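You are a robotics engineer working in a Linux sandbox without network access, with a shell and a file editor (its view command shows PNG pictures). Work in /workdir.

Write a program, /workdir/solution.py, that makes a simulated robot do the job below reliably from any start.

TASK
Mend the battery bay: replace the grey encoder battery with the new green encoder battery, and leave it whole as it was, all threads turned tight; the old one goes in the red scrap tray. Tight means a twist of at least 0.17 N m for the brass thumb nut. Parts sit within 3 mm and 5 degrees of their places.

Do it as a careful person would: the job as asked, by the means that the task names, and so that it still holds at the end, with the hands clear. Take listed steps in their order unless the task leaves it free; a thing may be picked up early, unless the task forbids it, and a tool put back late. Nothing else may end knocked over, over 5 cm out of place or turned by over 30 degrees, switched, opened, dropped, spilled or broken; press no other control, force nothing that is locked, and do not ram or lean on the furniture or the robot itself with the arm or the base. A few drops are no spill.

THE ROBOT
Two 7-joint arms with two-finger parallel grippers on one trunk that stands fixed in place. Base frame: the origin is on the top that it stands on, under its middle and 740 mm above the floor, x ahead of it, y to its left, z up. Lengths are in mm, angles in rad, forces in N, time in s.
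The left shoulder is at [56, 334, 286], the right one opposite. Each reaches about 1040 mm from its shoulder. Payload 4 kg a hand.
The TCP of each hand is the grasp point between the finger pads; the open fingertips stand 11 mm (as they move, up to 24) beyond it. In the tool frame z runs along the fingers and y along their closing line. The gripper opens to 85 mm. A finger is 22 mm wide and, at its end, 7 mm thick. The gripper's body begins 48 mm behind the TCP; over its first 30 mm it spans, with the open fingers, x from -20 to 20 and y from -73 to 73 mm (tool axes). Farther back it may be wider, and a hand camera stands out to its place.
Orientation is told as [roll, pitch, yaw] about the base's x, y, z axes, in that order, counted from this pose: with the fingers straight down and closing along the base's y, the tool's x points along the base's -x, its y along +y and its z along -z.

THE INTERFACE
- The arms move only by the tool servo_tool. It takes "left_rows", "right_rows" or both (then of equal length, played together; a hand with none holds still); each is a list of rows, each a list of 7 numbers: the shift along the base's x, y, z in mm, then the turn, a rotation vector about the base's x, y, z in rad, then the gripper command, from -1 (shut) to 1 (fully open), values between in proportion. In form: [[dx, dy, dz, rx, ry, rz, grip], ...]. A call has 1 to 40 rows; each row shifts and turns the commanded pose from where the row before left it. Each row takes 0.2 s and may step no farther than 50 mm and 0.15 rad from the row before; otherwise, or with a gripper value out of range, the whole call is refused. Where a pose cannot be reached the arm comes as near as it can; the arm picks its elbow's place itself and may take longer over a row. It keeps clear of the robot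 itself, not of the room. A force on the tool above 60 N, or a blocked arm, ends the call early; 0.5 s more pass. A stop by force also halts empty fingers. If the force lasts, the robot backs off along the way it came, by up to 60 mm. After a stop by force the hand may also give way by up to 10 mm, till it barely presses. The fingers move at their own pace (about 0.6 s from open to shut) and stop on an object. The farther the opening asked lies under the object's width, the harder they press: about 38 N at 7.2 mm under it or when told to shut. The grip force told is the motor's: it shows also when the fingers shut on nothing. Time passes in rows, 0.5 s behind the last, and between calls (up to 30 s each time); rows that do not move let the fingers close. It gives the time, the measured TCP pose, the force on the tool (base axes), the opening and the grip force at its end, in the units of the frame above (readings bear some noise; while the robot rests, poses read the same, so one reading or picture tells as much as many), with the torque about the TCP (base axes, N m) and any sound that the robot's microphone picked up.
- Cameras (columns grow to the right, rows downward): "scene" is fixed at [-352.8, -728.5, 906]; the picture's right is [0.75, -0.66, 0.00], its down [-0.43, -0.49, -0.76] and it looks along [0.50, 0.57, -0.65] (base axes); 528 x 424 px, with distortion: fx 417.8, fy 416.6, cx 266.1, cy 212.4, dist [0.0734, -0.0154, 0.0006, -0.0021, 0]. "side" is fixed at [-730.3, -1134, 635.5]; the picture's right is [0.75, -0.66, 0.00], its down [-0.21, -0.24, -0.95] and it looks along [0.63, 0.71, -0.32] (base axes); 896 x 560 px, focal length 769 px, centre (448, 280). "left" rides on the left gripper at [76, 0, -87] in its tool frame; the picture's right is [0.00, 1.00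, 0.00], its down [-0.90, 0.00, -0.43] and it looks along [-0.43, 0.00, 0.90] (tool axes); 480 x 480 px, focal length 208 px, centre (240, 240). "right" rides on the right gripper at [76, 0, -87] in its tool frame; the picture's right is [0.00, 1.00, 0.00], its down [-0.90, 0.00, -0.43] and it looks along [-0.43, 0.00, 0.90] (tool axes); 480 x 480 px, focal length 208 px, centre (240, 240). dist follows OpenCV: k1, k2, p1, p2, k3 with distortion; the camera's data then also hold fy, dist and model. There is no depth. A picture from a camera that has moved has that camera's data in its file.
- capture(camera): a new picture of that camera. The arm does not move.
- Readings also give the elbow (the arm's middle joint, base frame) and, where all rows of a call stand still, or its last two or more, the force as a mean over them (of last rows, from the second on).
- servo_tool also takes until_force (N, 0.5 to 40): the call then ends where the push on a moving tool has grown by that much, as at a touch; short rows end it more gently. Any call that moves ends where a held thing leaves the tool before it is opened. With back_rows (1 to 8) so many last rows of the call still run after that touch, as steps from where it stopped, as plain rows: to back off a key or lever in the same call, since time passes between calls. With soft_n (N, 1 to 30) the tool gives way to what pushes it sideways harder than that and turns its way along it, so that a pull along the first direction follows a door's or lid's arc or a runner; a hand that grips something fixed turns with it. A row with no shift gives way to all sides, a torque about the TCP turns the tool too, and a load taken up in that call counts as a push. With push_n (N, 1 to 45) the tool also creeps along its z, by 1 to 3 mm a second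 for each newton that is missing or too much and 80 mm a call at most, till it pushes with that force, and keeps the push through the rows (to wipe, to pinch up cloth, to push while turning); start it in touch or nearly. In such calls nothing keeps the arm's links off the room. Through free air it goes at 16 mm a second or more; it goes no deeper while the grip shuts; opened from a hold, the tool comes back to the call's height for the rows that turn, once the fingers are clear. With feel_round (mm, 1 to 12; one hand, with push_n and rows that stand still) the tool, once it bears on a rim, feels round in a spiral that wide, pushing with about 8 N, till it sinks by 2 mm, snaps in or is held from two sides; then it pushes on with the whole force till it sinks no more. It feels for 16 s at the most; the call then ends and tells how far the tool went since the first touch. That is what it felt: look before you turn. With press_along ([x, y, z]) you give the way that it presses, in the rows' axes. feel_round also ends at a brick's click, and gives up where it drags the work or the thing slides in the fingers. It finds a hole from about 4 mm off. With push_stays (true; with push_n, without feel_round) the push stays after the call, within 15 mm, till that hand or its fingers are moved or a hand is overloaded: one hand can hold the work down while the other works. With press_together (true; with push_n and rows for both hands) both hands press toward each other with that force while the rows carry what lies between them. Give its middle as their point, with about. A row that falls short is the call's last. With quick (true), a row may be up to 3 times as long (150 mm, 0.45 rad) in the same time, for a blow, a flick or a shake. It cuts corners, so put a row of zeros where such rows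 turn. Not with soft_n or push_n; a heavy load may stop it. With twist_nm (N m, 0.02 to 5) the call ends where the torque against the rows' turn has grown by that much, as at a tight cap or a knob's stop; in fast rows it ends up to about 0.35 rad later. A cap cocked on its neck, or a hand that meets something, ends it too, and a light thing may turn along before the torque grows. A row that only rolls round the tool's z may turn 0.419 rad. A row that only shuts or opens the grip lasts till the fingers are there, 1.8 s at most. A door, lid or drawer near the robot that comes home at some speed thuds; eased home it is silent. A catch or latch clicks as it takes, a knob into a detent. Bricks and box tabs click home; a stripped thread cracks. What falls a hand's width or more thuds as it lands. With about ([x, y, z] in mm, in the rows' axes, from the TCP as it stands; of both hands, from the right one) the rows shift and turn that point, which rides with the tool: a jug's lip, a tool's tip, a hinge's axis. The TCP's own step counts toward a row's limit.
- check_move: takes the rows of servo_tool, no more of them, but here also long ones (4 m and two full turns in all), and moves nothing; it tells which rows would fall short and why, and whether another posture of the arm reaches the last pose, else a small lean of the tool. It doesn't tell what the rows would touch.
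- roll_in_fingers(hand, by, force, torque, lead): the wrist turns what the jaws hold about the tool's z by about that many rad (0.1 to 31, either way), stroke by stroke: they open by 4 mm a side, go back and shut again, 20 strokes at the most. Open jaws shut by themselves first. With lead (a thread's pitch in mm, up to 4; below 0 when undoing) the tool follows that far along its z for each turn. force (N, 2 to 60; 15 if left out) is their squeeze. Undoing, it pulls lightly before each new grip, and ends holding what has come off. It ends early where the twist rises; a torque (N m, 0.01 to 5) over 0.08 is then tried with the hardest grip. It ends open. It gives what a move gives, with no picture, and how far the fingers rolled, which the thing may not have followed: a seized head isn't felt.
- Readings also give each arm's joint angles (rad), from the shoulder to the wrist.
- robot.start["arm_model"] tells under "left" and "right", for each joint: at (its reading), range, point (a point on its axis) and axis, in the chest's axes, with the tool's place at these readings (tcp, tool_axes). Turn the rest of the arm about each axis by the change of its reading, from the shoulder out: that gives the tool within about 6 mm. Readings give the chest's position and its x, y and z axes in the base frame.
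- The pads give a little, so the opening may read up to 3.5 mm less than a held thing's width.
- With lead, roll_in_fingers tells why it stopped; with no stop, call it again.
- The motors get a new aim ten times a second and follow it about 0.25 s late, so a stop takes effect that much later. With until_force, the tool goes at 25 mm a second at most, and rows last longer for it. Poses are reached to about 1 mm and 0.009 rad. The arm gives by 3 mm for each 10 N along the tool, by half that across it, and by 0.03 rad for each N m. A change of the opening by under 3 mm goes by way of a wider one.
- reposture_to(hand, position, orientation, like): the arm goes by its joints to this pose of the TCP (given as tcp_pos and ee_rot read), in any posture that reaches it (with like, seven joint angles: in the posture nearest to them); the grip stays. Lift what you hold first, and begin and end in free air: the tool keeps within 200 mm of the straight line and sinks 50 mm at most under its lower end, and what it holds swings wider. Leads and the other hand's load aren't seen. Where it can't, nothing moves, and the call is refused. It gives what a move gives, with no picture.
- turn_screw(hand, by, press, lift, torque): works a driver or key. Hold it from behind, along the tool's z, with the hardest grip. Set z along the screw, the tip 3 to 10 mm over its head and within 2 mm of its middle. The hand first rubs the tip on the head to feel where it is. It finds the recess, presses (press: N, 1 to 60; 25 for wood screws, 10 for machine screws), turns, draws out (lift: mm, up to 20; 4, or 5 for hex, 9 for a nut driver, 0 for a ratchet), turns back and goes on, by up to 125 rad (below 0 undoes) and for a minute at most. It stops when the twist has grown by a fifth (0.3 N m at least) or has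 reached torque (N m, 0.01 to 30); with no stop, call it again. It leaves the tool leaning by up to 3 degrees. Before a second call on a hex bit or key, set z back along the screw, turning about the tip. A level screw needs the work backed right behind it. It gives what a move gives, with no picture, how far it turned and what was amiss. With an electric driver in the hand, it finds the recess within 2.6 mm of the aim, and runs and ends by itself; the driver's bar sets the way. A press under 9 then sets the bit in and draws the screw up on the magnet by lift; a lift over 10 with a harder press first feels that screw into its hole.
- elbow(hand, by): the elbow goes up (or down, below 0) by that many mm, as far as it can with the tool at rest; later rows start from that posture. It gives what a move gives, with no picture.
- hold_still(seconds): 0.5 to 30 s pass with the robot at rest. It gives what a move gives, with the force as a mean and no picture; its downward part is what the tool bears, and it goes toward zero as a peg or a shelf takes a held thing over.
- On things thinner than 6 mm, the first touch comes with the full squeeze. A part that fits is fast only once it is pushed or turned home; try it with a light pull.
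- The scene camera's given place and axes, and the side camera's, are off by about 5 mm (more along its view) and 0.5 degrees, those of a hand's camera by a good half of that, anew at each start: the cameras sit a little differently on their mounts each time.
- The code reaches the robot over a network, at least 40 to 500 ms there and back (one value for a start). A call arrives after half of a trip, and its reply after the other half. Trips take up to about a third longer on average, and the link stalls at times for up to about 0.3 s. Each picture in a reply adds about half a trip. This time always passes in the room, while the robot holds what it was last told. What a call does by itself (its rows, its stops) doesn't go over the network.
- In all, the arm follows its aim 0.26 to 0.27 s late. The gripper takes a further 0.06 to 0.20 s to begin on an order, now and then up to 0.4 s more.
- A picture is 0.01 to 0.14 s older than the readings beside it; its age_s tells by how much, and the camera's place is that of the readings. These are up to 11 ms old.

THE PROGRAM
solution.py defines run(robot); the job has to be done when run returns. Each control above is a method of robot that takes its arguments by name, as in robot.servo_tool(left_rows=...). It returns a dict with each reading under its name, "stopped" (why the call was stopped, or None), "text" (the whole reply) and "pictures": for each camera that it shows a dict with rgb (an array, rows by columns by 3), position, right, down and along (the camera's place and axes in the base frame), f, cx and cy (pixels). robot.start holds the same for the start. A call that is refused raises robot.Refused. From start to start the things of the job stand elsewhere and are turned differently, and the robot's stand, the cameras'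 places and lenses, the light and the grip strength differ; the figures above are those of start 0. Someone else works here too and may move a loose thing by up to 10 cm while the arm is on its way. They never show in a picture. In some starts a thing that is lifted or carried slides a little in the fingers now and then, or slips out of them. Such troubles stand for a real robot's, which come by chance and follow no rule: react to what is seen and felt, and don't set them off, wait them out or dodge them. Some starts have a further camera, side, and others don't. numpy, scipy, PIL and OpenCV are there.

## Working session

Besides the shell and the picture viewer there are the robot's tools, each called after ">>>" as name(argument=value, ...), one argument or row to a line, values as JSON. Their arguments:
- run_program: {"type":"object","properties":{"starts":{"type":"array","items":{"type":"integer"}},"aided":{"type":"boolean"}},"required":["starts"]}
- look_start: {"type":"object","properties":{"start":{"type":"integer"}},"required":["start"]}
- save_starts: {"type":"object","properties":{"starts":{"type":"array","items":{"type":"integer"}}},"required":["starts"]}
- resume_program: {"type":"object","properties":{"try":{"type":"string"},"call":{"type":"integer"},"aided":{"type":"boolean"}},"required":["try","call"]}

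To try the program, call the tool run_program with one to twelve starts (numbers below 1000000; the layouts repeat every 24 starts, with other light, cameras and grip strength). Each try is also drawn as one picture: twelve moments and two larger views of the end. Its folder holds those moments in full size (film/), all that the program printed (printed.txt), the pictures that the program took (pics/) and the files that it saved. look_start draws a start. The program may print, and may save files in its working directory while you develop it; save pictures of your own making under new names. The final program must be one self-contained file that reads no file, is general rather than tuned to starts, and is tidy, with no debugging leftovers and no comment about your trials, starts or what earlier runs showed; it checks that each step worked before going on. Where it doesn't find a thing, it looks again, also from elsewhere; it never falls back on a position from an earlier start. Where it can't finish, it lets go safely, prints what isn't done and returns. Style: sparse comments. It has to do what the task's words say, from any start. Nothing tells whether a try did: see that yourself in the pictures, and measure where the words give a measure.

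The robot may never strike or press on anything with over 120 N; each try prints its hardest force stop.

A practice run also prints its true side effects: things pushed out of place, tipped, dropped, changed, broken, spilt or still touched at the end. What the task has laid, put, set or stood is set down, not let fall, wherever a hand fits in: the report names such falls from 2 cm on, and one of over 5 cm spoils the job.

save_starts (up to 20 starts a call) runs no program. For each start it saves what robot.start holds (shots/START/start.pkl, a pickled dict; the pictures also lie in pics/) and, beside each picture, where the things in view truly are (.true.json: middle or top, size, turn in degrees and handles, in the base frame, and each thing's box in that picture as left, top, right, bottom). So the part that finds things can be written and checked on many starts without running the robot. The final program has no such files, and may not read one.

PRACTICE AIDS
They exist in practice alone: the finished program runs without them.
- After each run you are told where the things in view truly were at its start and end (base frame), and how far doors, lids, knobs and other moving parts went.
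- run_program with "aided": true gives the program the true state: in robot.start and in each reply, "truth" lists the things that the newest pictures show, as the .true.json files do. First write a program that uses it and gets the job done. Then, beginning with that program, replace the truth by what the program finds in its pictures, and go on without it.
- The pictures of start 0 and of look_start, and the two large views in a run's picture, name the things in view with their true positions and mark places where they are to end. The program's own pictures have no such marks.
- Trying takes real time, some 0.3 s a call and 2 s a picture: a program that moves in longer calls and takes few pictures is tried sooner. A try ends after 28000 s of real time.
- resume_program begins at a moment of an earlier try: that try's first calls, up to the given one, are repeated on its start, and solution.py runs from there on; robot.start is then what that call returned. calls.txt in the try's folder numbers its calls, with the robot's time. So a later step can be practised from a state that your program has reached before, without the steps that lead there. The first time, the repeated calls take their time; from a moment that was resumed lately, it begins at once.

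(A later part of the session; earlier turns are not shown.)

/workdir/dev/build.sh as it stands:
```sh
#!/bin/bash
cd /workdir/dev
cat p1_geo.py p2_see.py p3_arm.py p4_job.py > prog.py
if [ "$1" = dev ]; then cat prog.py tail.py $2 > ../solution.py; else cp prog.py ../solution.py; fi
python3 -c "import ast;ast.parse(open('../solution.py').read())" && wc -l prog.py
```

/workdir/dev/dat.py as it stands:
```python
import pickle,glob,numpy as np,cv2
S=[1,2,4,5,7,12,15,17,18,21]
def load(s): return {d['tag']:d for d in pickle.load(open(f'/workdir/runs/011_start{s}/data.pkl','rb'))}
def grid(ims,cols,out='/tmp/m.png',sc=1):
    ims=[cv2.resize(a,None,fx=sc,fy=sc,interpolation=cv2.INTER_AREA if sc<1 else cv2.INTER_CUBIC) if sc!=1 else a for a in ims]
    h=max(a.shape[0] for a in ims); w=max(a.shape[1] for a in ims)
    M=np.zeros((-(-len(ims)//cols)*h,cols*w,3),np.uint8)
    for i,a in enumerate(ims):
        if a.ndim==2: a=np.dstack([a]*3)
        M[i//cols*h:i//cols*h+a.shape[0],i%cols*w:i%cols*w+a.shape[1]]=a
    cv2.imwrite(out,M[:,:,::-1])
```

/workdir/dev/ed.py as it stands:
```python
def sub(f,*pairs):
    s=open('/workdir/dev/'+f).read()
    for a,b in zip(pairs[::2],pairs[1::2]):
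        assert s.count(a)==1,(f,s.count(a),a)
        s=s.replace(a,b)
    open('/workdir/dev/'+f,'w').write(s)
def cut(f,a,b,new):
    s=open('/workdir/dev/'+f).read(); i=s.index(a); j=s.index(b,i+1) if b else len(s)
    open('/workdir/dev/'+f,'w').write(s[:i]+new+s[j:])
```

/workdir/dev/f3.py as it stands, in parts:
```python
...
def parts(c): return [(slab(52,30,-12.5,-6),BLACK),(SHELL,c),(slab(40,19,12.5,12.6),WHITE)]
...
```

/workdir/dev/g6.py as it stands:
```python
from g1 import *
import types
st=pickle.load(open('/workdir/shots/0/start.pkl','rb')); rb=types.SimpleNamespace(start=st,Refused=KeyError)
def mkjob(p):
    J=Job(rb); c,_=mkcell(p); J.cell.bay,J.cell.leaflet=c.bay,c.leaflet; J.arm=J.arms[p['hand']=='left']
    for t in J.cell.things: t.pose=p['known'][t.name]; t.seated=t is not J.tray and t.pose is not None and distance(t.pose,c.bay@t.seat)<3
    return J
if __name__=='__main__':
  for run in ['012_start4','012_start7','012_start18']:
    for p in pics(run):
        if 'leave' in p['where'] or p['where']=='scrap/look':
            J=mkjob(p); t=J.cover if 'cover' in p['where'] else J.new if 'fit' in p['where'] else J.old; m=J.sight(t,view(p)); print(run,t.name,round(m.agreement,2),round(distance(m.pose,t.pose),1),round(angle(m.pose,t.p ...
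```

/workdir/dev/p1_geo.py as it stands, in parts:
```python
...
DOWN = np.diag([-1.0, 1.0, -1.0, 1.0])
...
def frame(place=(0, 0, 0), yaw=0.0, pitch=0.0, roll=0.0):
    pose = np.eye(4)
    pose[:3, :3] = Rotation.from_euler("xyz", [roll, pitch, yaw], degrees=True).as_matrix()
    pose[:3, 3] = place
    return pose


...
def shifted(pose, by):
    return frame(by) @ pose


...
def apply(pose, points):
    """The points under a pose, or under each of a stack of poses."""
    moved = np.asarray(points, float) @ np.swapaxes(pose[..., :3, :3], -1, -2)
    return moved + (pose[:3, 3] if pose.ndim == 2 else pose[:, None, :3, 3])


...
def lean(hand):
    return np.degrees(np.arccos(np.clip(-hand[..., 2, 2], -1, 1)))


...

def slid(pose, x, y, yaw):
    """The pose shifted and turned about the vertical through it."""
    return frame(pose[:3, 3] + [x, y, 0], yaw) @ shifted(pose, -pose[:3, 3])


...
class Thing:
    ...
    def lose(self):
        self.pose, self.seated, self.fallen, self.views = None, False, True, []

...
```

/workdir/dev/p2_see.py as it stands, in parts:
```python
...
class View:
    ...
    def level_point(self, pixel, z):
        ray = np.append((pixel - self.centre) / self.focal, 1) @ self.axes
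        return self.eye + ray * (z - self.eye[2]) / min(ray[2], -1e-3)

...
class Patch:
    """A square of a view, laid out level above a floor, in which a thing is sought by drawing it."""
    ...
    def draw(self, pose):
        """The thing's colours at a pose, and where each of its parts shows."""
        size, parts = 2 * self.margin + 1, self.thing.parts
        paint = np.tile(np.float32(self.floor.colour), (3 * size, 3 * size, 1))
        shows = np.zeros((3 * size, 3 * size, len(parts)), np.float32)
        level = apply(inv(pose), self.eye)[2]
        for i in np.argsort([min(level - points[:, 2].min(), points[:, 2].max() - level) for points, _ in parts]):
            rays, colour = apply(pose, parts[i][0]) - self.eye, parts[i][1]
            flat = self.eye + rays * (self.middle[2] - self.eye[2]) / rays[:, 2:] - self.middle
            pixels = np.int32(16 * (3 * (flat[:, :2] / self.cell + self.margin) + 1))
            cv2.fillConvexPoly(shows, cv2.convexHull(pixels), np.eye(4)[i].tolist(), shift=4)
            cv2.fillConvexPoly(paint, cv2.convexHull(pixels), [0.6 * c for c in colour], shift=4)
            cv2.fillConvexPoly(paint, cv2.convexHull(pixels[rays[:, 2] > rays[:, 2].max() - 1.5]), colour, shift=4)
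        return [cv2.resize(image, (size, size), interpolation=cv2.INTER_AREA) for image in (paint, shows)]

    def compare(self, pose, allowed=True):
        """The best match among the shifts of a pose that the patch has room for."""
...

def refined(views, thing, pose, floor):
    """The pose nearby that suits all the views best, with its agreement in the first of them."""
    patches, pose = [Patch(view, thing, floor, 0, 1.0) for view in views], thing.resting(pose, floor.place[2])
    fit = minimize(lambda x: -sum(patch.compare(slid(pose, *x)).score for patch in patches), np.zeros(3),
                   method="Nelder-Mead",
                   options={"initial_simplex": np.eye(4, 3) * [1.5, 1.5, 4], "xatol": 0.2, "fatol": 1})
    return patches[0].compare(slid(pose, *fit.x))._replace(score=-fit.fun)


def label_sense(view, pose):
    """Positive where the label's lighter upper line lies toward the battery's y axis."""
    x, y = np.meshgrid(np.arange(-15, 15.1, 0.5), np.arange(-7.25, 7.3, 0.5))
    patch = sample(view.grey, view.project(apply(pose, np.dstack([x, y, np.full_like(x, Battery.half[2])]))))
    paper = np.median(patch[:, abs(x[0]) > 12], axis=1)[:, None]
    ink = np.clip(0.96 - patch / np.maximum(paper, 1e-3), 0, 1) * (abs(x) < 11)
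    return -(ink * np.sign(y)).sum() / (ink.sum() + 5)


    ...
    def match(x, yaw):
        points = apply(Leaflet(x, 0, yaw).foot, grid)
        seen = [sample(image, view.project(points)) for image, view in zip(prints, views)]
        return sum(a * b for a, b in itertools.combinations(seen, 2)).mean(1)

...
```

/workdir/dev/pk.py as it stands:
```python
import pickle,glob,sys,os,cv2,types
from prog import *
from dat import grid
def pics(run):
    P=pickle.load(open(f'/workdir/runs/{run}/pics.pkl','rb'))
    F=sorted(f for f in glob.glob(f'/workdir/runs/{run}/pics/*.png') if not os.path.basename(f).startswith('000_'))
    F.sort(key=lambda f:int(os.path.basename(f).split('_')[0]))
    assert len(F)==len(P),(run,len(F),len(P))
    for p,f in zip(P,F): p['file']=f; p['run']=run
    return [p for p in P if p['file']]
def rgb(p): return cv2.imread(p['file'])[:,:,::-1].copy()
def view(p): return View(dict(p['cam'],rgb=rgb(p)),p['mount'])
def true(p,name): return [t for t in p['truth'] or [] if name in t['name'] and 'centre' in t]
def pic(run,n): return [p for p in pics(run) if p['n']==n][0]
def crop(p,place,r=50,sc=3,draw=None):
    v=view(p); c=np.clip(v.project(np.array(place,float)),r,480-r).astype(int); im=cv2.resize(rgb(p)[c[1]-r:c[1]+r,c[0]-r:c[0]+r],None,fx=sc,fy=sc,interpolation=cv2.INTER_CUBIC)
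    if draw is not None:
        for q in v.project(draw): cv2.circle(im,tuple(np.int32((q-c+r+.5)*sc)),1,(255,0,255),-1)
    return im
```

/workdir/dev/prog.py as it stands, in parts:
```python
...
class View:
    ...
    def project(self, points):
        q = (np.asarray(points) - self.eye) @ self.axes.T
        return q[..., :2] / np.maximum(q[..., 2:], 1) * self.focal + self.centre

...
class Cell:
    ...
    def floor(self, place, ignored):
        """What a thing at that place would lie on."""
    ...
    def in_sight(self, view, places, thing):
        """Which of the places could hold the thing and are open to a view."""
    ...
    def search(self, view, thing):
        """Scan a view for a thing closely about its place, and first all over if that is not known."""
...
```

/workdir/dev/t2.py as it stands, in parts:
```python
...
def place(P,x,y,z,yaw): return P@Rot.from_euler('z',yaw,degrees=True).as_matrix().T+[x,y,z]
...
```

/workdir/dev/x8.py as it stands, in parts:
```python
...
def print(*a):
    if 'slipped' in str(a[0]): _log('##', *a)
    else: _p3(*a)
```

>>> run_program(
  starts=[0,1,5,7,10,12,14,15,16,17,18,19],
  aided=true,
)

```text
start 0: the program ran to its end; ended at 594 s after 258 calls; force stops 0; side effects: none; picture: runs/028_start0/film.png
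truly, at the start (base frame, mm): battery cover middle [115.0, 0.0, 87.0], turned -90.0 degrees; green encoder battery middle [43.0, -235.0, 13.0], turned -67.0 degrees; brass thumb nut middle [115.0, 56.0, 90.0], turned -90.0 degrees; brass thumb nut middle [115.0, -56.0, 90.0], turned -90.0 degrees; grey encoder battery middle [115.0, 0.0, 63.0], turned -90.0 degrees; gripper leaflet middle [214.0, -690.0, 133.0], turned -90.0 degrees; carton leaflet middle [234.0, 910.0, 133.0], turned -90.0 degrees; red tape gun middle [-86.0, 644.0, 29.0], turned 10.0 degrees
truly, at the end (base frame, mm): battery cover middle [124.0, -142.0, 10.0], turned 37.0 degrees; green encoder battery middle [141.0, -8.0, 68.0], turned 109.0 degrees; brass thumb nut middle [181.0, -256.0, 8.0], turned 92.0 degrees; brass thumb nut middle [132.0, -208.0, 8.0], turned 92.0 degrees; grey encoder battery middle [16.0, 146.0, 17.0], turned -118.0 degrees; red scrap tray top [41.0, 167.0, 4.0], turned -110.0 degrees; gripper leaflet middle [214.0, -690.0, 133.0], turned -90.0 degrees; carton leaflet middle [234.0, 910.0, 133.0], turned -90.0 degrees; red tape gun middle [-86.0, 644.0, 29.0], turned 10.0 degrees
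The battery bay is mended.

start 1: the program ran to its end; ended at 670 s after 312 calls; force stops 0; side effects: none; picture: runs/028_start1/film.png
truly, at the start (base frame, mm): battery cover middle [115.0, 0.0, 87.0], turned -90.0 degrees; green encoder battery middle [7.0, -244.0, 13.0], turned -95.0 degrees; brass thumb nut middle [115.0, 56.0, 90.0], turned -90.0 degrees; brass thumb nut middle [115.0, -56.0, 90.0], turned -90.0 degrees; grey encoder battery middle [115.0, 0.0, 63.0], turned -90.0 degrees; red scrap tray top [47.0, 183.0, 4.0], turned -103.0 degrees; gripper leaflet middle [214.0, -690.0, 133.0], turned -90.0 degrees; carton leaflet middle [234.0, 910.0, 133.0], turned -90.0 degrees; red tape gun middle [-86.0, 644.0, 29.0], turned 10.0 degrees
truly, at the end (base frame, mm): battery cover middle [18.0, -102.0, 15.0], turned -9.0 degrees; green encoder battery middle [7.0, -244.0, 13.0], turned -95.0 degrees; brass thumb nut middle [178.0, -257.0, 8.0], turned 94.0 degrees; brass thumb nut middle [130.0, -207.0, 8.0], turned 91.0 degrees; grey encoder battery middle [83.0, -148.0, 16.0], turned -90.0 degrees; red scrap tray top [47.0, 183.0, 4.0], turned -103.0 degrees; gripper leaflet middle [214.0, -690.0, 133.0], turned -90.0 degrees; carton leaflet middle [234.0, 910.0, 133.0], turned -90.0 degrees; red tape gun middle [-86.0, 644.0, 29.0], turned 10.0 degrees
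Setback: the left hand fell short of its goal
Setback: the left hand fell short of its goal
Setback: the left hand fell short of its goal
Setback: the left hand fell short of its goal
Setback: the left hand fell short of its goal
Setback: the left hand fell short of its goal
Setback: the left hand fell short of its goal
Setback: the left hand fell short of its goal
Setback: the left hand fell short of its goal
Setback: the left hand fell short of its goal
Setback: the left hand fell short of its goal
Setback: the left hand fell short of its goal
Setback: the left hand fell short of its goal
Setback: the left hand fell short of its goal
Setback: the left hand fell short of its goal
Setback: the left hand fell short of its goal
Stopped: too many setbacks. Not done: drop; drop; look.

start 5: the program ran to its end; ended at 565 s after 252 calls; force stops 0; side effects: none; picture: runs/028_start5/film.png
truly, at the start (base frame, mm): battery cover middle [165.0, 0.0, 87.0], turned -90.0 degrees; green encoder battery middle [52.0, -230.0, 13.0], turned 96.0 degrees; brass thumb nut middle [165.0, 56.0, 90.0], turned -90.0 degrees; brass thumb nut middle [165.0, -56.0, 90.0], turned -90.0 degrees; grey encoder battery middle [165.0, 0.0, 63.0], turned -90.0 degrees; red scrap tray top [153.0, 198.0, 4.0], turned -74.0 degrees; gripper leaflet middle [264.0, -690.0, 133.0], turned -90.0 degrees; battery leaflet middle [311.0, -79.0, 128.0], turned -91.0 degrees; jaw sensor middle [55.0, -540.0, 14.0], turned -90.0 degrees; blue air fitting middle [60.0, -470.0, 13.0], turned -90.0 degrees; scrap tray middle [153.0, 198.0, 13.0], turned -74.0 degrees; spacer bush middle [-15.0, -540.0, 8.0], turned -180.0 degrees; knurled nut middle [-10.0, -470.0, 8.0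], turned -90.0 degrees; sliding jaw middle [-85.0, -543.0, 19.0], turned 90.0 degrees; gripper finger middle [-85.0, -471.0, 26.0], turned 90.0 degrees
truly, at the end (base frame, mm): battery cover middle [98.0, -170.0, 10.0], turned 9.0 degrees; green encoder battery middle [155.0, -4.0, 68.0], turned 8.0 degrees; brass thumb nut middle [37.0, -96.0, 8.0], turned 32.0 degrees; brass thumb nut middle [134.0, -207.0, 8.0], turned 91.0 degrees; grey encoder battery middle [150.0, 160.0, 30.0], turned 17.0 degrees; red scrap tray top [153.0, 198.0, 4.0], turned -74.0 degrees; gripper leaflet middle [264.0, -690.0, 133.0], turned -90.0 degrees; carton leaflet middle [284.0, 910.0, 133.0], turned -90.0 degrees; red tape gun middle [-36.0, 644.0, 29.0], turned 10.0 degrees; brown carton back top flap middle [4.0, 870.0, 11.0], turned to 0.0 degrees (shut 90.0, open 0.0); jaw sensor middle [55.0, -540.0, 14.0], turned -90.0 degrees
truly, parts that move: brown carton back top flap turns from 90 (shut) to 0 (open) degrees: 0 at the start, 0 to 0 on the way, 0 at the end
The battery bay is mended.

start 7: the program ran to its end; ended at 882 s after 357 calls; force stops 0; side effects: none; picture: runs/028_start7/film.png
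truly, at the start (base frame, mm): battery cover middle [115.0, 0.0, 87.0], turned -90.0 degrees; green encoder battery middle [43.0, -249.0, 13.0], turned 6.0 degrees; brass thumb nut middle [115.0, 56.0, 90.0], turned -90.0 degrees; brass thumb nut middle [115.0, -56.0, 90.0], turned -90.0 degrees; grey encoder battery middle [115.0, 0.0, 63.0], turned -90.0 degrees; red scrap tray top [59.0, 185.0, 4.0], turned -129.0 degrees; gripper leaflet middle [214.0, -690.0, 133.0], turned -90.0 degrees; carton leaflet middle [234.0, 910.0, 133.0], turned -90.0 degrees; red tape gun middle [-86.0, 644.0, 29.0], turned 10.0 degrees
truly, at the end (base frame, mm): battery cover middle [59.0, -130.0, 10.0], turned -18.0 degrees; green encoder battery middle [143.0, -10.0, 67.0], turned -20.0 degrees; brass thumb nut middle [181.0, -259.0, 8.0], turned 95.0 degrees; brass thumb nut middle [130.0, -210.0, 8.0], turned 93.0 degrees; grey encoder battery middle [-4.0, -68.0, 15.0], turned 19.0 degrees; red scrap tray top [59.0, 185.0, 4.0], turned -129.0 degrees; gripper leaflet middle [214.0, -690.0, 133.0], turned -90.0 degrees; carton leaflet middle [234.0, 910.0, 133.0], turned -90.0 degrees; red tape gun middle [-86.0, 644.0, 29.0], turned 10.0 degrees
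Setback: the grey battery slipped out of the fingers
Setback: the fingers did not get the green battery
Setback: the fingers did not get the green battery
Setback: the fingers did not get the green battery
Setback: the fingers met something on their way down
Setback: the fingers did not get the green battery
Setback: the fingers did not get the green battery
Setback: the left hand fell short of its goal
The battery bay is mended.

start 10: the program ran to its end; ended at 660 s after 310 calls; force stops 0; side effects: none; picture: runs/028_start10/film.png
truly, at the start (base frame, mm): battery cover middle [115.0, 0.0, 87.0], turned -90.0 degrees; green encoder battery middle [129.0, -183.0, 13.0], turned 0.0 degrees; brass thumb nut middle [115.0, 56.0, 90.0], turned -90.0 degrees; brass thumb nut middle [115.0, -56.0, 90.0], turned -90.0 degrees; grey encoder battery middle [115.0, 0.0, 63.0], turned -90.0 degrees; red scrap tray top [15.0, 188.0, 4.0], turned -91.0 degrees; gripper leaflet middle [214.0, -690.0, 133.0], turned -90.0 degrees; carton leaflet middle [234.0, 910.0, 133.0], turned -90.0 degrees; red tape gun middle [-86.0, 644.0, 29.0], turned 10.0 degrees
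truly, at the end (base frame, mm): battery cover middle [114.0, -115.0, 10.0], turned 176.0 degrees; green encoder battery middle [129.0, -185.0, 13.0], turned 3.0 degrees; brass thumb nut middle [131.0, -223.0, 8.0], turned 153.0 degrees; brass thumb nut middle [53.0, -192.0, 8.0], turned -114.0 degrees; grey encoder battery middle [121.0, -157.0, 15.0], turned 6.0 degrees; red scrap tray top [15.0, 188.0, 4.0], turned -91.0 degrees; gripper leaflet middle [214.0, -690.0, 133.0], turned -90.0 degrees; carton leaflet middle [234.0, 910.0, 133.0], turned -90.0 degrees; red tape gun middle [-86.0, 644.0, 29.0], turned 10.0 degrees
Setback: the left hand fell short of its goal
Setback: the left hand fell short of its goal
Setback: the left hand fell short of its goal
Setback: the left hand fell short of its goal
Setback: the left hand fell short of its goal
Setback: the left hand fell short of its goal
Setback: the left hand fell short of its goal
Setback: the left hand fell short of its goal
Setback: the left hand fell short of its goal
Setback: the left hand fell short of its goal
Setback: the left hand fell short of its goal
Setback: the left hand fell short of its goal
Setback: the left hand fell short of its goal
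Setback: the left hand fell short of its goal
Setback: the left hand fell short of its goal
Setback: the left hand fell short of its goal
Stopped: too many setbacks. Not done: drop; drop; look.

start 12: the program ran to its end; ended at 649 s after 286 calls; force stops 0; side effects: eb flat was dropped, not set down; picture: runs/028_start12/film.png
truly, at the start (base frame, mm): battery cover middle [115.0, 0.0, 87.0], turned -90.0 degrees; green encoder battery middle [168.0, -117.0, 13.0], turned 9.0 degrees; brass thumb nut middle [115.0, 56.0, 90.0], turned -90.0 degrees; brass thumb nut middle [115.0, -56.0, 90.0], turned -90.0 degrees; grey encoder battery middle [115.0, 0.0, 63.0], turned -90.0 degrees; red scrap tray top [84.0, 177.0, 4.0], turned -117.0 degrees; gripper leaflet middle [214.0, -690.0, 133.0], turned -90.0 degrees; carton leaflet middle [234.0, 910.0, 133.0], turned -90.0 degrees; red tape gun middle [-86.0, 644.0, 29.0], turned 10.0 degrees
truly, at the end (base frame, mm): battery cover middle [155.0, -157.0, 10.0], turned -170.0 degrees; green encoder battery middle [167.0, -111.0, 13.0], turned 6.0 degrees; brass thumb nut middle [163.0, -240.0, 8.0], turned 155.0 degrees; brass thumb nut middle [83.0, -128.0, 8.0], turned 34.0 degrees; grey encoder battery middle [109.0, 175.0, 17.0], turned -10.0 degrees; red scrap tray top [86.0, 176.0, 4.0], turned -118.0 degrees; gripper leaflet middle [214.0, -690.0, 133.0], turned -90.0 degrees; red tape gun middle [-86.0, 644.0, 29.0], turned 10.0 degrees
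Setback: the left hand fell short of its goal
Setback: the left hand fell short of its goal
Setback: the left hand fell short of its goal
Setback: the left hand fell short of its goal
Setback: the left hand fell short of its goal
Setback: the left hand fell short of its goal
Setback: the left elbow is too near the wall
Setback: the left elbow is too near the wall
Setback: the left elbow is too near the wall
Setback: the left elbow is too near the wall
Setback: the left elbow is too near the wall
Setback: the left elbow is too near the wall
Setback: the left elbow is too near the wall
Setback: the left elbow is too near the wall
Setback: the left elbow is too near the wall
Setback: the left elbow is too near the wall
Stopped: too many setbacks. Not done: drop; drop; look.

start 14: the program ran to its end; ended at 578 s after 253 calls; force stops 0; side effects: none; picture: runs/028_start14/film.png
truly, at the start (base frame, mm): battery cover middle [115.0, 0.0, 87.0], turned -90.0 degrees; green encoder battery middle [3.0, -142.0, 13.0], turned 12.0 degrees; brass thumb nut middle [115.0, 56.0, 90.0], turned -90.0 degrees; brass thumb nut middle [115.0, -56.0, 90.0], turned -90.0 degrees; grey encoder battery middle [115.0, 0.0, 63.0], turned -90.0 degrees; red scrap tray top [26.0, 143.0, 4.0], turned -78.0 degrees; gripper leaflet middle [214.0, -690.0, 133.0], turned -90.0 degrees; carton leaflet middle [234.0, 910.0, 133.0], turned -90.0 degrees; red tape gun middle [-86.0, 644.0, 29.0], turned 10.0 degrees
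truly, at the end (base frame, mm): battery cover middle [0.0, -111.0, 10.0], turned -39.0 degrees; green encoder battery middle [121.0, 19.0, 70.0], turned 107.0 degrees; brass thumb nut middle [148.0, -224.0, 8.0], turned 154.0 degrees; brass thumb nut middle [68.0, -123.0, 8.0], turned 116.0 degrees; grey encoder battery middle [44.0, 133.0, 19.0], turned -145.0 degrees; red scrap tray top [29.0, 144.0, 4.0], turned -78.0 degrees; gripper leaflet middle [214.0, -690.0, 133.0], turned -90.0 degrees; carton leaflet middle [234.0, 910.0, 133.0], turned -90.0 degrees; red tape gun middle [-86.0, 644.0, 29.0], turned 10.0 degrees
Setback: the green battery is not where it was
The battery bay is mended.

start 15: the program ran to its end; ended at 616 s after 265 calls; force stops 0; side effects: none; picture: runs/028_start15/film.png
truly, at the start (base frame, mm): battery cover middle [165.0, 0.0, 87.0], turned -90.0 degrees; green encoder battery middle [80.0, -93.0, 13.0], turned -160.0 degrees; brass thumb nut middle [165.0, 56.0, 90.0], turned -90.0 degrees; brass thumb nut middle [165.0, -56.0, 90.0], turned -90.0 degrees; grey encoder battery middle [165.0, 0.0, 63.0], turned -90.0 degrees; red scrap tray top [61.0, 199.0, 4.0], turned -78.0 degrees; gripper leaflet middle [264.0, -690.0, 133.0], turned -90.0 degrees; jaw sensor middle [55.0, -540.0, 14.0], turned -90.0 degrees; blue air fitting middle [60.0, -470.0, 13.0], turned -90.0 degrees; battery leaflet middle [304.0, 42.0, 128.0], turned -97.0 degrees; spacer bush middle [-15.0, -540.0, 8.0], turned -180.0 degrees; knurled nut middle [-10.0, -470.0, 8.0], turned -90.0 degrees; sliding jaw middle [-85.0, -543.0, 19.0], turned 90.0 degrees; gripper finger middle [-85.0, -471.0, 26.0], turned 90.0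 degrees
truly, at the end (base frame, mm): battery cover middle [197.0, -163.0, 12.0], turned -110.0 degrees; green encoder battery middle [-6.0, -84.0, 15.0], turned -139.0 degrees; brass thumb nut middle [16.0, -131.0, 8.0], turned 80.0 degrees; brass thumb nut middle [164.0, -241.0, 8.0], turned 91.0 degrees; grey encoder battery middle [56.0, 228.0, 29.0], turned 72.0 degrees; red scrap tray top [61.0, 200.0, 4.0], turned -78.0 degrees; gripper leaflet middle [264.0, -690.0, 133.0], turned -90.0 degrees; carton leaflet middle [284.0, 910.0, 133.0], turned -90.0 degrees; red tape gun middle [-36.0, 644.0, 29.0], turned 10.0 degrees; brown carton back top flap middle [4.0, 870.0, 11.0], turned to 0.0 degrees (shut 90.0, open 0.0); jaw sensor middle [55.0, -540.0, 14.0], turned -90.0 degrees
truly, parts that move: brown carton back top flap turns from 90 (shut) to 0 (open) degrees: 0 at the start, 0 to 0 on the way, 0 at the end
Setback: the fingers met something on their way down
Setback: the fingers did not get the green battery
Setback: the green battery slipped out of the fingers
The battery bay is mended.

start 16: the program ran to its end; ended at 831 s after 323 calls; force stops 0; side effects: none; picture: runs/028_start16/film.png
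truly, at the start (base frame, mm): battery cover middle [115.0, 0.0, 87.0], turned -90.0 degrees; green encoder battery middle [71.0, -117.0, 13.0], turned 79.0 degrees; brass thumb nut middle [115.0, 56.0, 90.0], turned -90.0 degrees; brass thumb nut middle [115.0, -56.0, 90.0], turned -90.0 degrees; grey encoder battery middle [115.0, 0.0, 63.0], turned -90.0 degrees; red scrap tray top [49.0, 178.0, 4.0], turned -115.0 degrees; gripper leaflet middle [214.0, -690.0, 133.0], turned -90.0 degrees; carton leaflet middle [234.0, 910.0, 133.0], turned -90.0 degrees; red tape gun middle [-86.0, 644.0, 29.0], turned 10.0 degrees
truly, at the end (base frame, mm): battery cover middle [201.0, 4.0, 25.0], turned -84.0 degrees; green encoder battery middle [191.0, -112.0, 13.0], turned -111.0 degrees; brass thumb nut middle [82.0, -191.0, 8.0], turned 125.0 degrees; brass thumb nut middle [131.0, -129.0, 8.0], turned 34.0 degrees; grey encoder battery middle [89.0, 187.0, 19.0], turned -106.0 degrees; red scrap tray top [49.0, 178.0, 4.0], turned -115.0 degrees; gripper leaflet middle [214.0, -690.0, 133.0], turned -90.0 degrees; carton leaflet middle [234.0, 910.0, 133.0], turned -90.0 degrees; red tape gun middle [-86.0, 644.0, 29.0], turned 10.0 degrees
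Setback: the cover slipped out of the fingers
The battery bay is mended.

start 17: the program ran to its end; ended at 564 s after 249 calls; force stops 0; side effects: eb nut0 on the floor; picture: runs/028_start17/film.png
truly, at the start (base frame, mm): battery cover middle [115.0, 0.0, 87.0], turned -90.0 degrees; green encoder battery middle [122.0, -191.0, 13.0], turned -116.0 degrees; brass thumb nut middle [115.0, 56.0, 90.0], turned -90.0 degrees; brass thumb nut middle [115.0, -56.0, 90.0], turned -90.0 degrees; grey encoder battery middle [115.0, 0.0, 63.0], turned -90.0 degrees; red scrap tray top [28.0, 183.0, 4.0], turned -108.0 degrees; gripper leaflet middle [214.0, -690.0, 133.0], turned -90.0 degrees; carton leaflet middle [234.0, 910.0, 133.0], turned -90.0 degrees; red tape gun middle [-86.0, 644.0, 29.0], turned 10.0 degrees
truly, at the end (base frame, mm): battery cover middle [115.0, 0.0, 87.0], turned -90.0 degrees; green encoder battery middle [122.0, -191.0, 13.0], turned -116.0 degrees; brass thumb nut middle [-283.0, 120.0, -732.0], turned 3.0 degrees; brass thumb nut middle [115.0, -113.0, 8.0], turned 9.0 degrees; grey encoder battery middle [115.0, 0.0, 63.0], turned -90.0 degrees; red scrap tray top [28.0, 183.0, 4.0], turned -108.0 degrees; gripper leaflet middle [214.0, -690.0, 133.0], turned -90.0 degrees; carton leaflet middle [234.0, 910.0, 133.0], turned -90.0 degrees; red tape gun middle [-86.0, 644.0, 29.0], turned 10.0 degrees
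Setback: the left thumb nut slipped out of the fingers
Stopped: the left thumb nut is nowhere to be seen. Not done: take off the left thumb nut; drop; drop; drop; look.

start 18: the program ran to its end; ended at 606 s after 256 calls; force stops 0; side effects: none; picture: runs/028_start18/film.png
truly, at the start (base frame, mm): battery cover middle [165.0, 0.0, 87.0], turned -90.0 degrees; green encoder battery middle [109.0, -195.0, 13.0], turned 143.0 degrees; brass thumb nut middle [165.0, 56.0, 90.0], turned -90.0 degrees; brass thumb nut middle [165.0, -56.0, 90.0], turned -90.0 degrees; grey encoder battery middle [165.0, 0.0, 63.0], turned -90.0 degrees; red scrap tray top [113.0, 171.0, 4.0], turned -101.0 degrees; gripper leaflet middle [264.0, -690.0, 133.0], turned -90.0 degrees; jaw sensor middle [55.0, -540.0, 14.0], turned -90.0 degrees; blue air fitting middle [60.0, -470.0, 13.0], turned -90.0 degrees; spacer bush middle [-15.0, -540.0, 8.0], turned -180.0 degrees; knurled nut middle [-10.0, -470.0, 8.0], turned -90.0 degrees; battery leaflet middle [315.0, -90.0, 128.0], turned -93.0 degrees; sliding jaw middle [-85.0, -543.0, 19.0], turned 90.0 degrees; gripper finger middle [-85.0, -471.0, 26.0], turned 90.0 degrees; scrap tray middle [113.0, 171.0, 13.0], turned -101.0 degrees
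truly, at the end (base frame, mm): battery cover middle [181.0, -120.0, 10.0], turned -176.0 degrees; green encoder battery middle [175.0, 21.0, 70.0], turned 148.0 degrees; brass thumb nut middle [166.0, -241.0, 8.0], turned 94.0 degrees; brass thumb nut middle [150.0, -142.0, 8.0], turned 92.0 degrees; grey encoder battery middle [107.0, 158.0, 19.0], turned 30.0 degrees; red scrap tray top [108.0, 172.0, 4.0], turned -100.0 degrees; gripper leaflet middle [264.0, -690.0, 133.0], turned -90.0 degrees; jaw sensor middle [55.0, -540.0, 14.0], turned -90.0 degrees
The battery bay is mended.

start 19: the program ran to its end; ended at 545 s after 249 calls; force stops 0; side effects: none; picture: runs/028_start19/film.png
truly, at the start (base frame, mm): battery cover middle [165.0, 0.0, 87.0], turned -90.0 degrees; green encoder battery middle [112.0, -187.0, 13.0], turned -163.0 degrees; brass thumb nut middle [165.0, 56.0, 90.0], turned -90.0 degrees; brass thumb nut middle [165.0, -56.0, 90.0], turned -90.0 degrees; grey encoder battery middle [165.0, 0.0, 63.0], turned -90.0 degrees; red scrap tray top [61.0, 150.0, 4.0], turned -85.0 degrees; gripper leaflet middle [264.0, -690.0, 133.0], turned -90.0 degrees; jaw sensor middle [55.0, -540.0, 14.0], turned -90.0 degrees; blue air fitting middle [60.0, -470.0, 13.0], turned -90.0 degrees; red tape gun middle [-36.0, 644.0, 29.0], turned 10.0 degrees; spacer bush middle [-15.0, -540.0, 8.0], turned -180.0 degrees; knurled nut middle [-10.0, -470.0, 8.0], turned -90.0 degrees; carton leaflet middle [284.0, 910.0, 133.0], turned -90.0 degrees; sliding jaw middle [-85.0, -543.0, 19.0], turned 90.0 degrees; gripper finger middle [-85.0, -471.0, 26.0], turned 90.0 degrees
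truly, at the end (base frame, mm): battery cover middle [173.0, -155.0, 10.0], turned 161.0 degrees; green encoder battery middle [179.0, -20.0, 70.0], turned -55.0 degrees; brass thumb nut middle [184.0, -185.0, 8.0], turned 6.0 degrees; brass thumb nut middle [165.0, -240.0, 8.0], turned 94.0 degrees; grey encoder battery middle [89.0, 127.0, 17.0], turned -62.0 degrees; red scrap tray top [61.0, 150.0, 4.0], turned -85.0 degrees; gripper leaflet middle [264.0, -690.0, 133.0], turned -90.0 degrees; carton leaflet middle [284.0, 910.0, 133.0], turned -90.0 degrees; red tape gun middle [-36.0, 644.0, 29.0], turned 10.0 degrees; jaw sensor middle [55.0, -540.0, 14.0], turned -90.0 degrees
The battery bay is mended.
```

```bash
cd /workdir/dev; export OMP_NUM_THREADS=1; cat > b2.py <<'E'
from pk import *
CASES=[]
NM={'cover':'battery cover','old':'grey enc','new':'green enc'}
def add(run,k,P):
    ts=[(p,true(p,NM[k])) for p in P]; last=[t[0] for p,t in ts if t]
    if not last: return
    last=last[-1]; P=[p for p,t in ts if not t or norm(np.subtract(t[0]['centre'],last['centre']))<4]
    CASES.append((run,k,last,P))
for s in (0,5,7,14,15,16,18,19):
    run=f'028_start{s}'; P=pics(run)[-7:]
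    for k in NM: add(run,k,P)
for run,k,a,b in (('027_start8','cover',193,213),('027_start11','cover',197,215),('027_start5','old',225,245),('027_start2','new',268,278),('027_start4','old',200,0),('027_start6','new',200,0),('027_start1','old',200,0)):
    P=[p for p in pics(run) if a<=p['n']<=(b or 999)]
    if not b:
        i=[j for j,p in enumerate(P) if p['load'] is None and any(t['tilt']>3 for t in true(p,NM[k]))][0]; c=true(P[i],NM[k])[0]['centre']
        P=[p for p in P[i:i+10] if any(norm(np.subtract(t['centre'],c))<3 for t in true(p,NM[k]))]
    add(run,k,P)
pickle.dump(CASES,open('/workdir/dev/tilt.pkl','wb'))
ims=[]
for i,(run,k,t,P) in enumerate(CASES):
    c=np.array(t['centre']); best=None
    for p in P:
        v=view(p); q=v.project(c)
        if 30<q[0]<450 and 30<q[1]<250:
            d=norm(v.eye-c)+norm((v.eye-c)[:2])
            if best is None or d<best[0]: best=d,p
    im=cv2.resize(crop(best[1],c,75 if k=='cover' else 45),(160,160),interpolation=cv2.INTER_AREA) if best else np.zeros((160,160,3),np.uint8)
    cv2.putText(im,f"{i} t{t['tilt']} z{c[2]:.0f}",(2,12),0,.45,(255,255,0),1); ims.append(im)
ims+=[0*im]*(-len(ims)%8)
cv2.imwrite('/tmp/a.png',np.vstack([np.hstack(ims[i:i+8]) for i in range(0,len(ims),8)])[:,:,::-1])
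E
python3 b2.py
```

```text
(no output)
```

View /tmp/a.png

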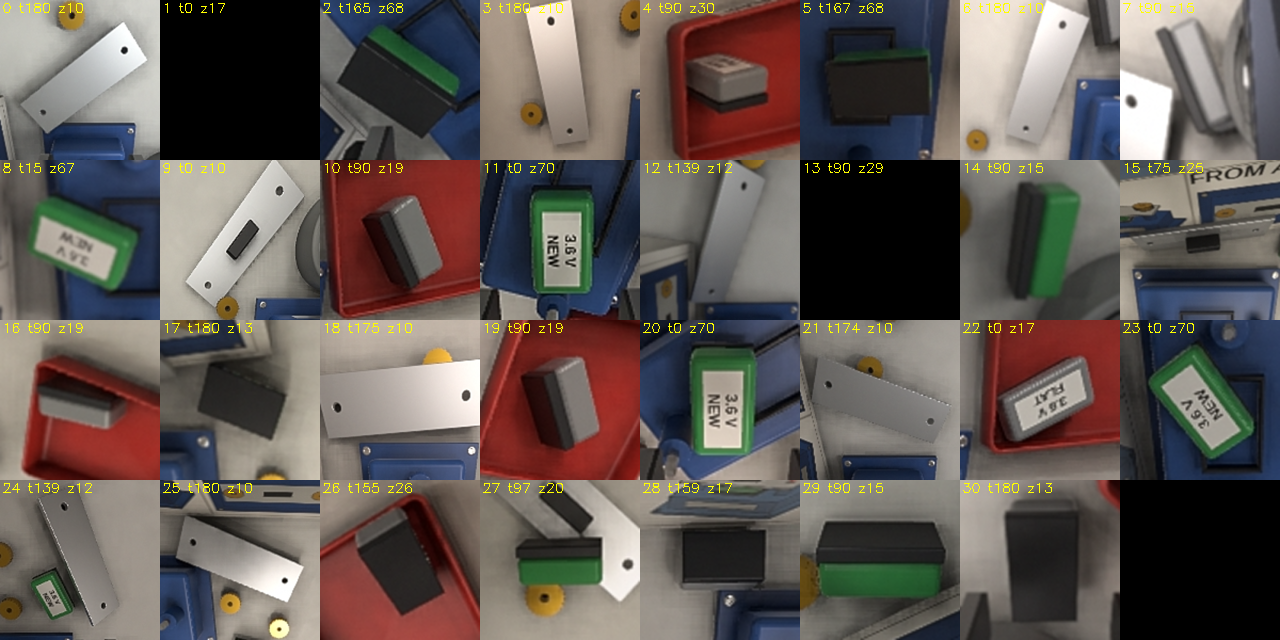

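```bash
cd /workdir/dev; export OMP_NUM_THREADS=1; python3 - <<'E'
from ed import *
sub('p1_geo.py','''def slid(pose, x, y, yaw):
    """The pose shifted and turned about the vertical through it."""
    return frame(pose[:3, 3] + [x, y, 0], yaw) @ shifted(pose, -pose[:3, 3])
''','''def slid(pose, x, y, yaw, z=0, pitch=0, roll=0):
    """The pose shifted along the base's axes and turned about its own place."""
    return frame(pose[:3, 3] + [x, y, z], yaw, pitch, roll) @ shifted(pose, -pose[:3, 3])
''')
sub('p2_see.py','''        level = apply(inv(pose), self.eye)[2]
''','''        level, up = apply(inv(pose), self.eye)[2], pose[2, :3] * (abs(pose[2, :3]) == abs(pose[2, :3]).max())
''','''            rays, colour = apply(pose, parts[i][0]) - self.eye, parts[i][1]
''','''            rays, heights, colour = apply(pose, parts[i][0]) - self.eye, parts[i][0] @ up, parts[i][1]
''','''pixels[rays[:, 2] > rays[:, 2].max() - 1.5]''','''pixels[heights > heights.max() - 1.5]''')
cut('p2_see.py','def refined(','def label_sense','''def refined(views, thing, pose, floor, steps=(1.5, 1.5, 4)):
    """The pose nearby that suits all the views best, with its agreement in the first of them."""
    patches = [Patch(view, thing, floor, 0, 1.0) for view in views]
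    fit = minimize(lambda x: -sum(patch.compare(slid(pose, *x)).score for patch in patches), np.zeros(len(steps)),
                   method="Nelder-Mead",
                   options={"initial_simplex": np.eye(len(steps) + 1, len(steps)) * steps, "xatol": 0.2, "fatol": 1})
    return patches[0].compare(slid(pose, *fit.x))._replace(score=-fit.fun)


def propped(views, thing, match, floor):
    """A clearly better match with the thing raised or tilted by whatever is under it, if there is one."""
    ray = (views[0].eye - match.pose[:3, 3]) / (views[0].eye[2] - match.pose[2, 3])

    def under(pose):
        return floor._replace(place=pose[:3, 3] - [0, 0, thing.half[2]])

    pose = max((shifted(match.pose, rise * ray) for rise in range(0, 40, 3)),
               key=lambda pose: sum(Patch(view, thing, under(pose), 0, 1.0).compare(pose).score for view in views))
    for tilt in (15, -15):
        free = refined(views, thing, pose, under(pose), (2, 2, 5, 3, tilt, tilt))
        pose = free.pose
    return free


''')
E
./build.sh dev; cat > b3.py <<'E'
from g6 import *
import time
CASES=pickle.load(open('tilt.pkl','rb'))
for i,(run,k,t,P) in enumerate(CASES):
    if k=='cover' or i%2!=int(sys.argv[1]): continue
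    J=mkjob(P[0]); th=getattr(J,k); th.lose(); c=np.array(t['centre']); out=[]
    for p in P:
        v=view(p)
        if not J.cell.in_sight(v,c[None]+[0,0,5],th)[0]: continue
        th.pose=frame(v.level_point(v.project(c),J.cell.floor(c,th).place[2]+13),0,10)
        m=J.cell.search(v,th)
        if m.pose is None: out.append('-'); continue
        t0=time.time(); f=propped(th.views[:3],th,m,J.cell.floor(m.pose[:3,3],th))
        out.append(f"[{m.agreement:.2f} e{norm(m.pose[:3,3]-c):.0f} > x{f.score/m.score:.2f} {f.agreement:.2f} e{norm(f.pose[:3,3]-c):.0f} t{lean(f.pose@DOWN):.0f}]")
        if len(out)==4: break
    print(i,f"t{t['tilt']} z{c[2]:.0f}",*out,f'{time.time()-t0:.0f}s' if out else '',flush=True)
E
python3 b3.py 0 > /tmp/o0 & python3 b3.py 1 > /tmp/o1; wait; cat /tmp/o0 /tmp/o1 | sort -n
```

```text
1584 prog.py
1 t0 z17 
2 t165 z68 [0.67 e8 > x1.23 0.80 e8 t166] [0.57 e8 > x1.32 0.73 e5 t164] [0.64 e7 > x1.28 0.71 e6 t166] - 4s
4 t90 z30 [0.75 e1 > x1.07 0.83 e4 t89] [0.87 e1 > x1.03 0.93 e1 t92] 3s
5 t167 z68 [0.56 e8 > x1.11 0.59 e9 t170] - [0.82 e6 > x1.07 0.81 e3 t177] [0.55 e6 > x1.16 0.78 e3 t168] 4s
7 t90 z15 [0.80 e1 > x1.07 0.85 e13 t91] [0.77 e1 > x1.04 0.81 e2 t92] [0.54 e1 > x1.07 0.62 e2 t93] [0.83 e2 > x1.06 0.85 e2 t92] 3s
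8 t15 z67 [0.87 e5 > x1.08 0.94 e5 t12] [0.91 e5 > x1.06 0.94 e2 t12] [0.70 e5 > x1.09 0.82 e1 t13] [0.52 e5 > x1.18 0.74 e1 t13] 5s
10 t90 z19 [1.00 e1 > x1.03 1.03 e3 t92] 1s
11 t0 z70 [1.07 e8 > x1.01 1.08 e4 t1] [0.98 e8 > x1.02 1.00 e4 t2] [0.71 e8 > x1.14 1.02 e3 t2] [0.70 e8 > x1.21 0.86 e1 t2] 4s
13 t90 z29 
14 t90 z15 [0.85 e1 > x1.05 0.91 e2 t93] [0.91 e1 > x1.02 0.94 e2 t91] [0.83 e1 > x1.02 0.86 e3 t92] [0.89 e2 > x1.00 0.87 e2 t91] 4s
16 t90 z19 [0.77 e3 > x1.18 0.98 e34 t82] 2s
17 t180 z13 [0.96 e3 > x1.01 0.96 e5 t177] [0.94 e2 > x1.03 0.97 e3 t178] [0.74 e1 > x1.13 1.00 e4 t176] [0.76 e1 > x1.12 0.86 e5 t176] 4s
19 t90 z19 [0.98 e1 > x1.00 0.99 e2 t89] [1.00 e2 > x1.01 1.02 e2 t90] 3s
20 t0 z70 [1.04 e8 > x1.00 1.04 e5 t2] [0.98 e8 > x1.02 1.03 e3 t2] [0.67 e8 > x1.19 1.01 e2 t2] [0.56 e8 > x1.32 0.86 e2 t1] 4s
22 t0 z17 [1.06 e1 > x1.00 1.07 e1 t2] [0.83 e1 > x1.03 0.85 e3 t1] 3s
23 t0 z70 [1.06 e8 > x1.02 1.07 e3 t1] [0.97 e8 > x1.06 1.06 e4 t3] [0.77 e8 > x1.14 1.00 e2 t1] [0.60 e8 > x1.23 0.90 e2 t1] 4s
26 t155 z26 [0.69 e10 > x1.07 0.74 e17 t179] [0.73 e10 > x1.03 0.75 e14 t179] [0.61 e13 > x1.30 0.63 e8 t160] [0.69 e10 > x1.15 0.78 e11 t163] 5s
27 t97 z20 [0.77 e6 > x1.18 0.91 e8 t96] [0.94 e5 > x1.21 1.02 e2 t98] 3s
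28 t159 z17 [0.62 e5 > x0.99 0.61 e5 t180] [0.49 e7 > x2.12 0.73 e3 t159] [1.01 e6 > x1.32 0.96 e6 t176] [0.63 e5 > x1.37 0.80 e5 t162] 4s
29 t90 z15 [0.82 e2 > x1.03 0.86 e2 t90] [0.84 e1 > x1.00 0.84 e2 t89] [0.86 e1 > x1.00 0.88 e1 t89] 3s
30 t180 z13 [0.77 e2 > x1.17 0.81 e4 t161] [0.94 e2 > x1.06 1.00 e3 t170] 3s
```

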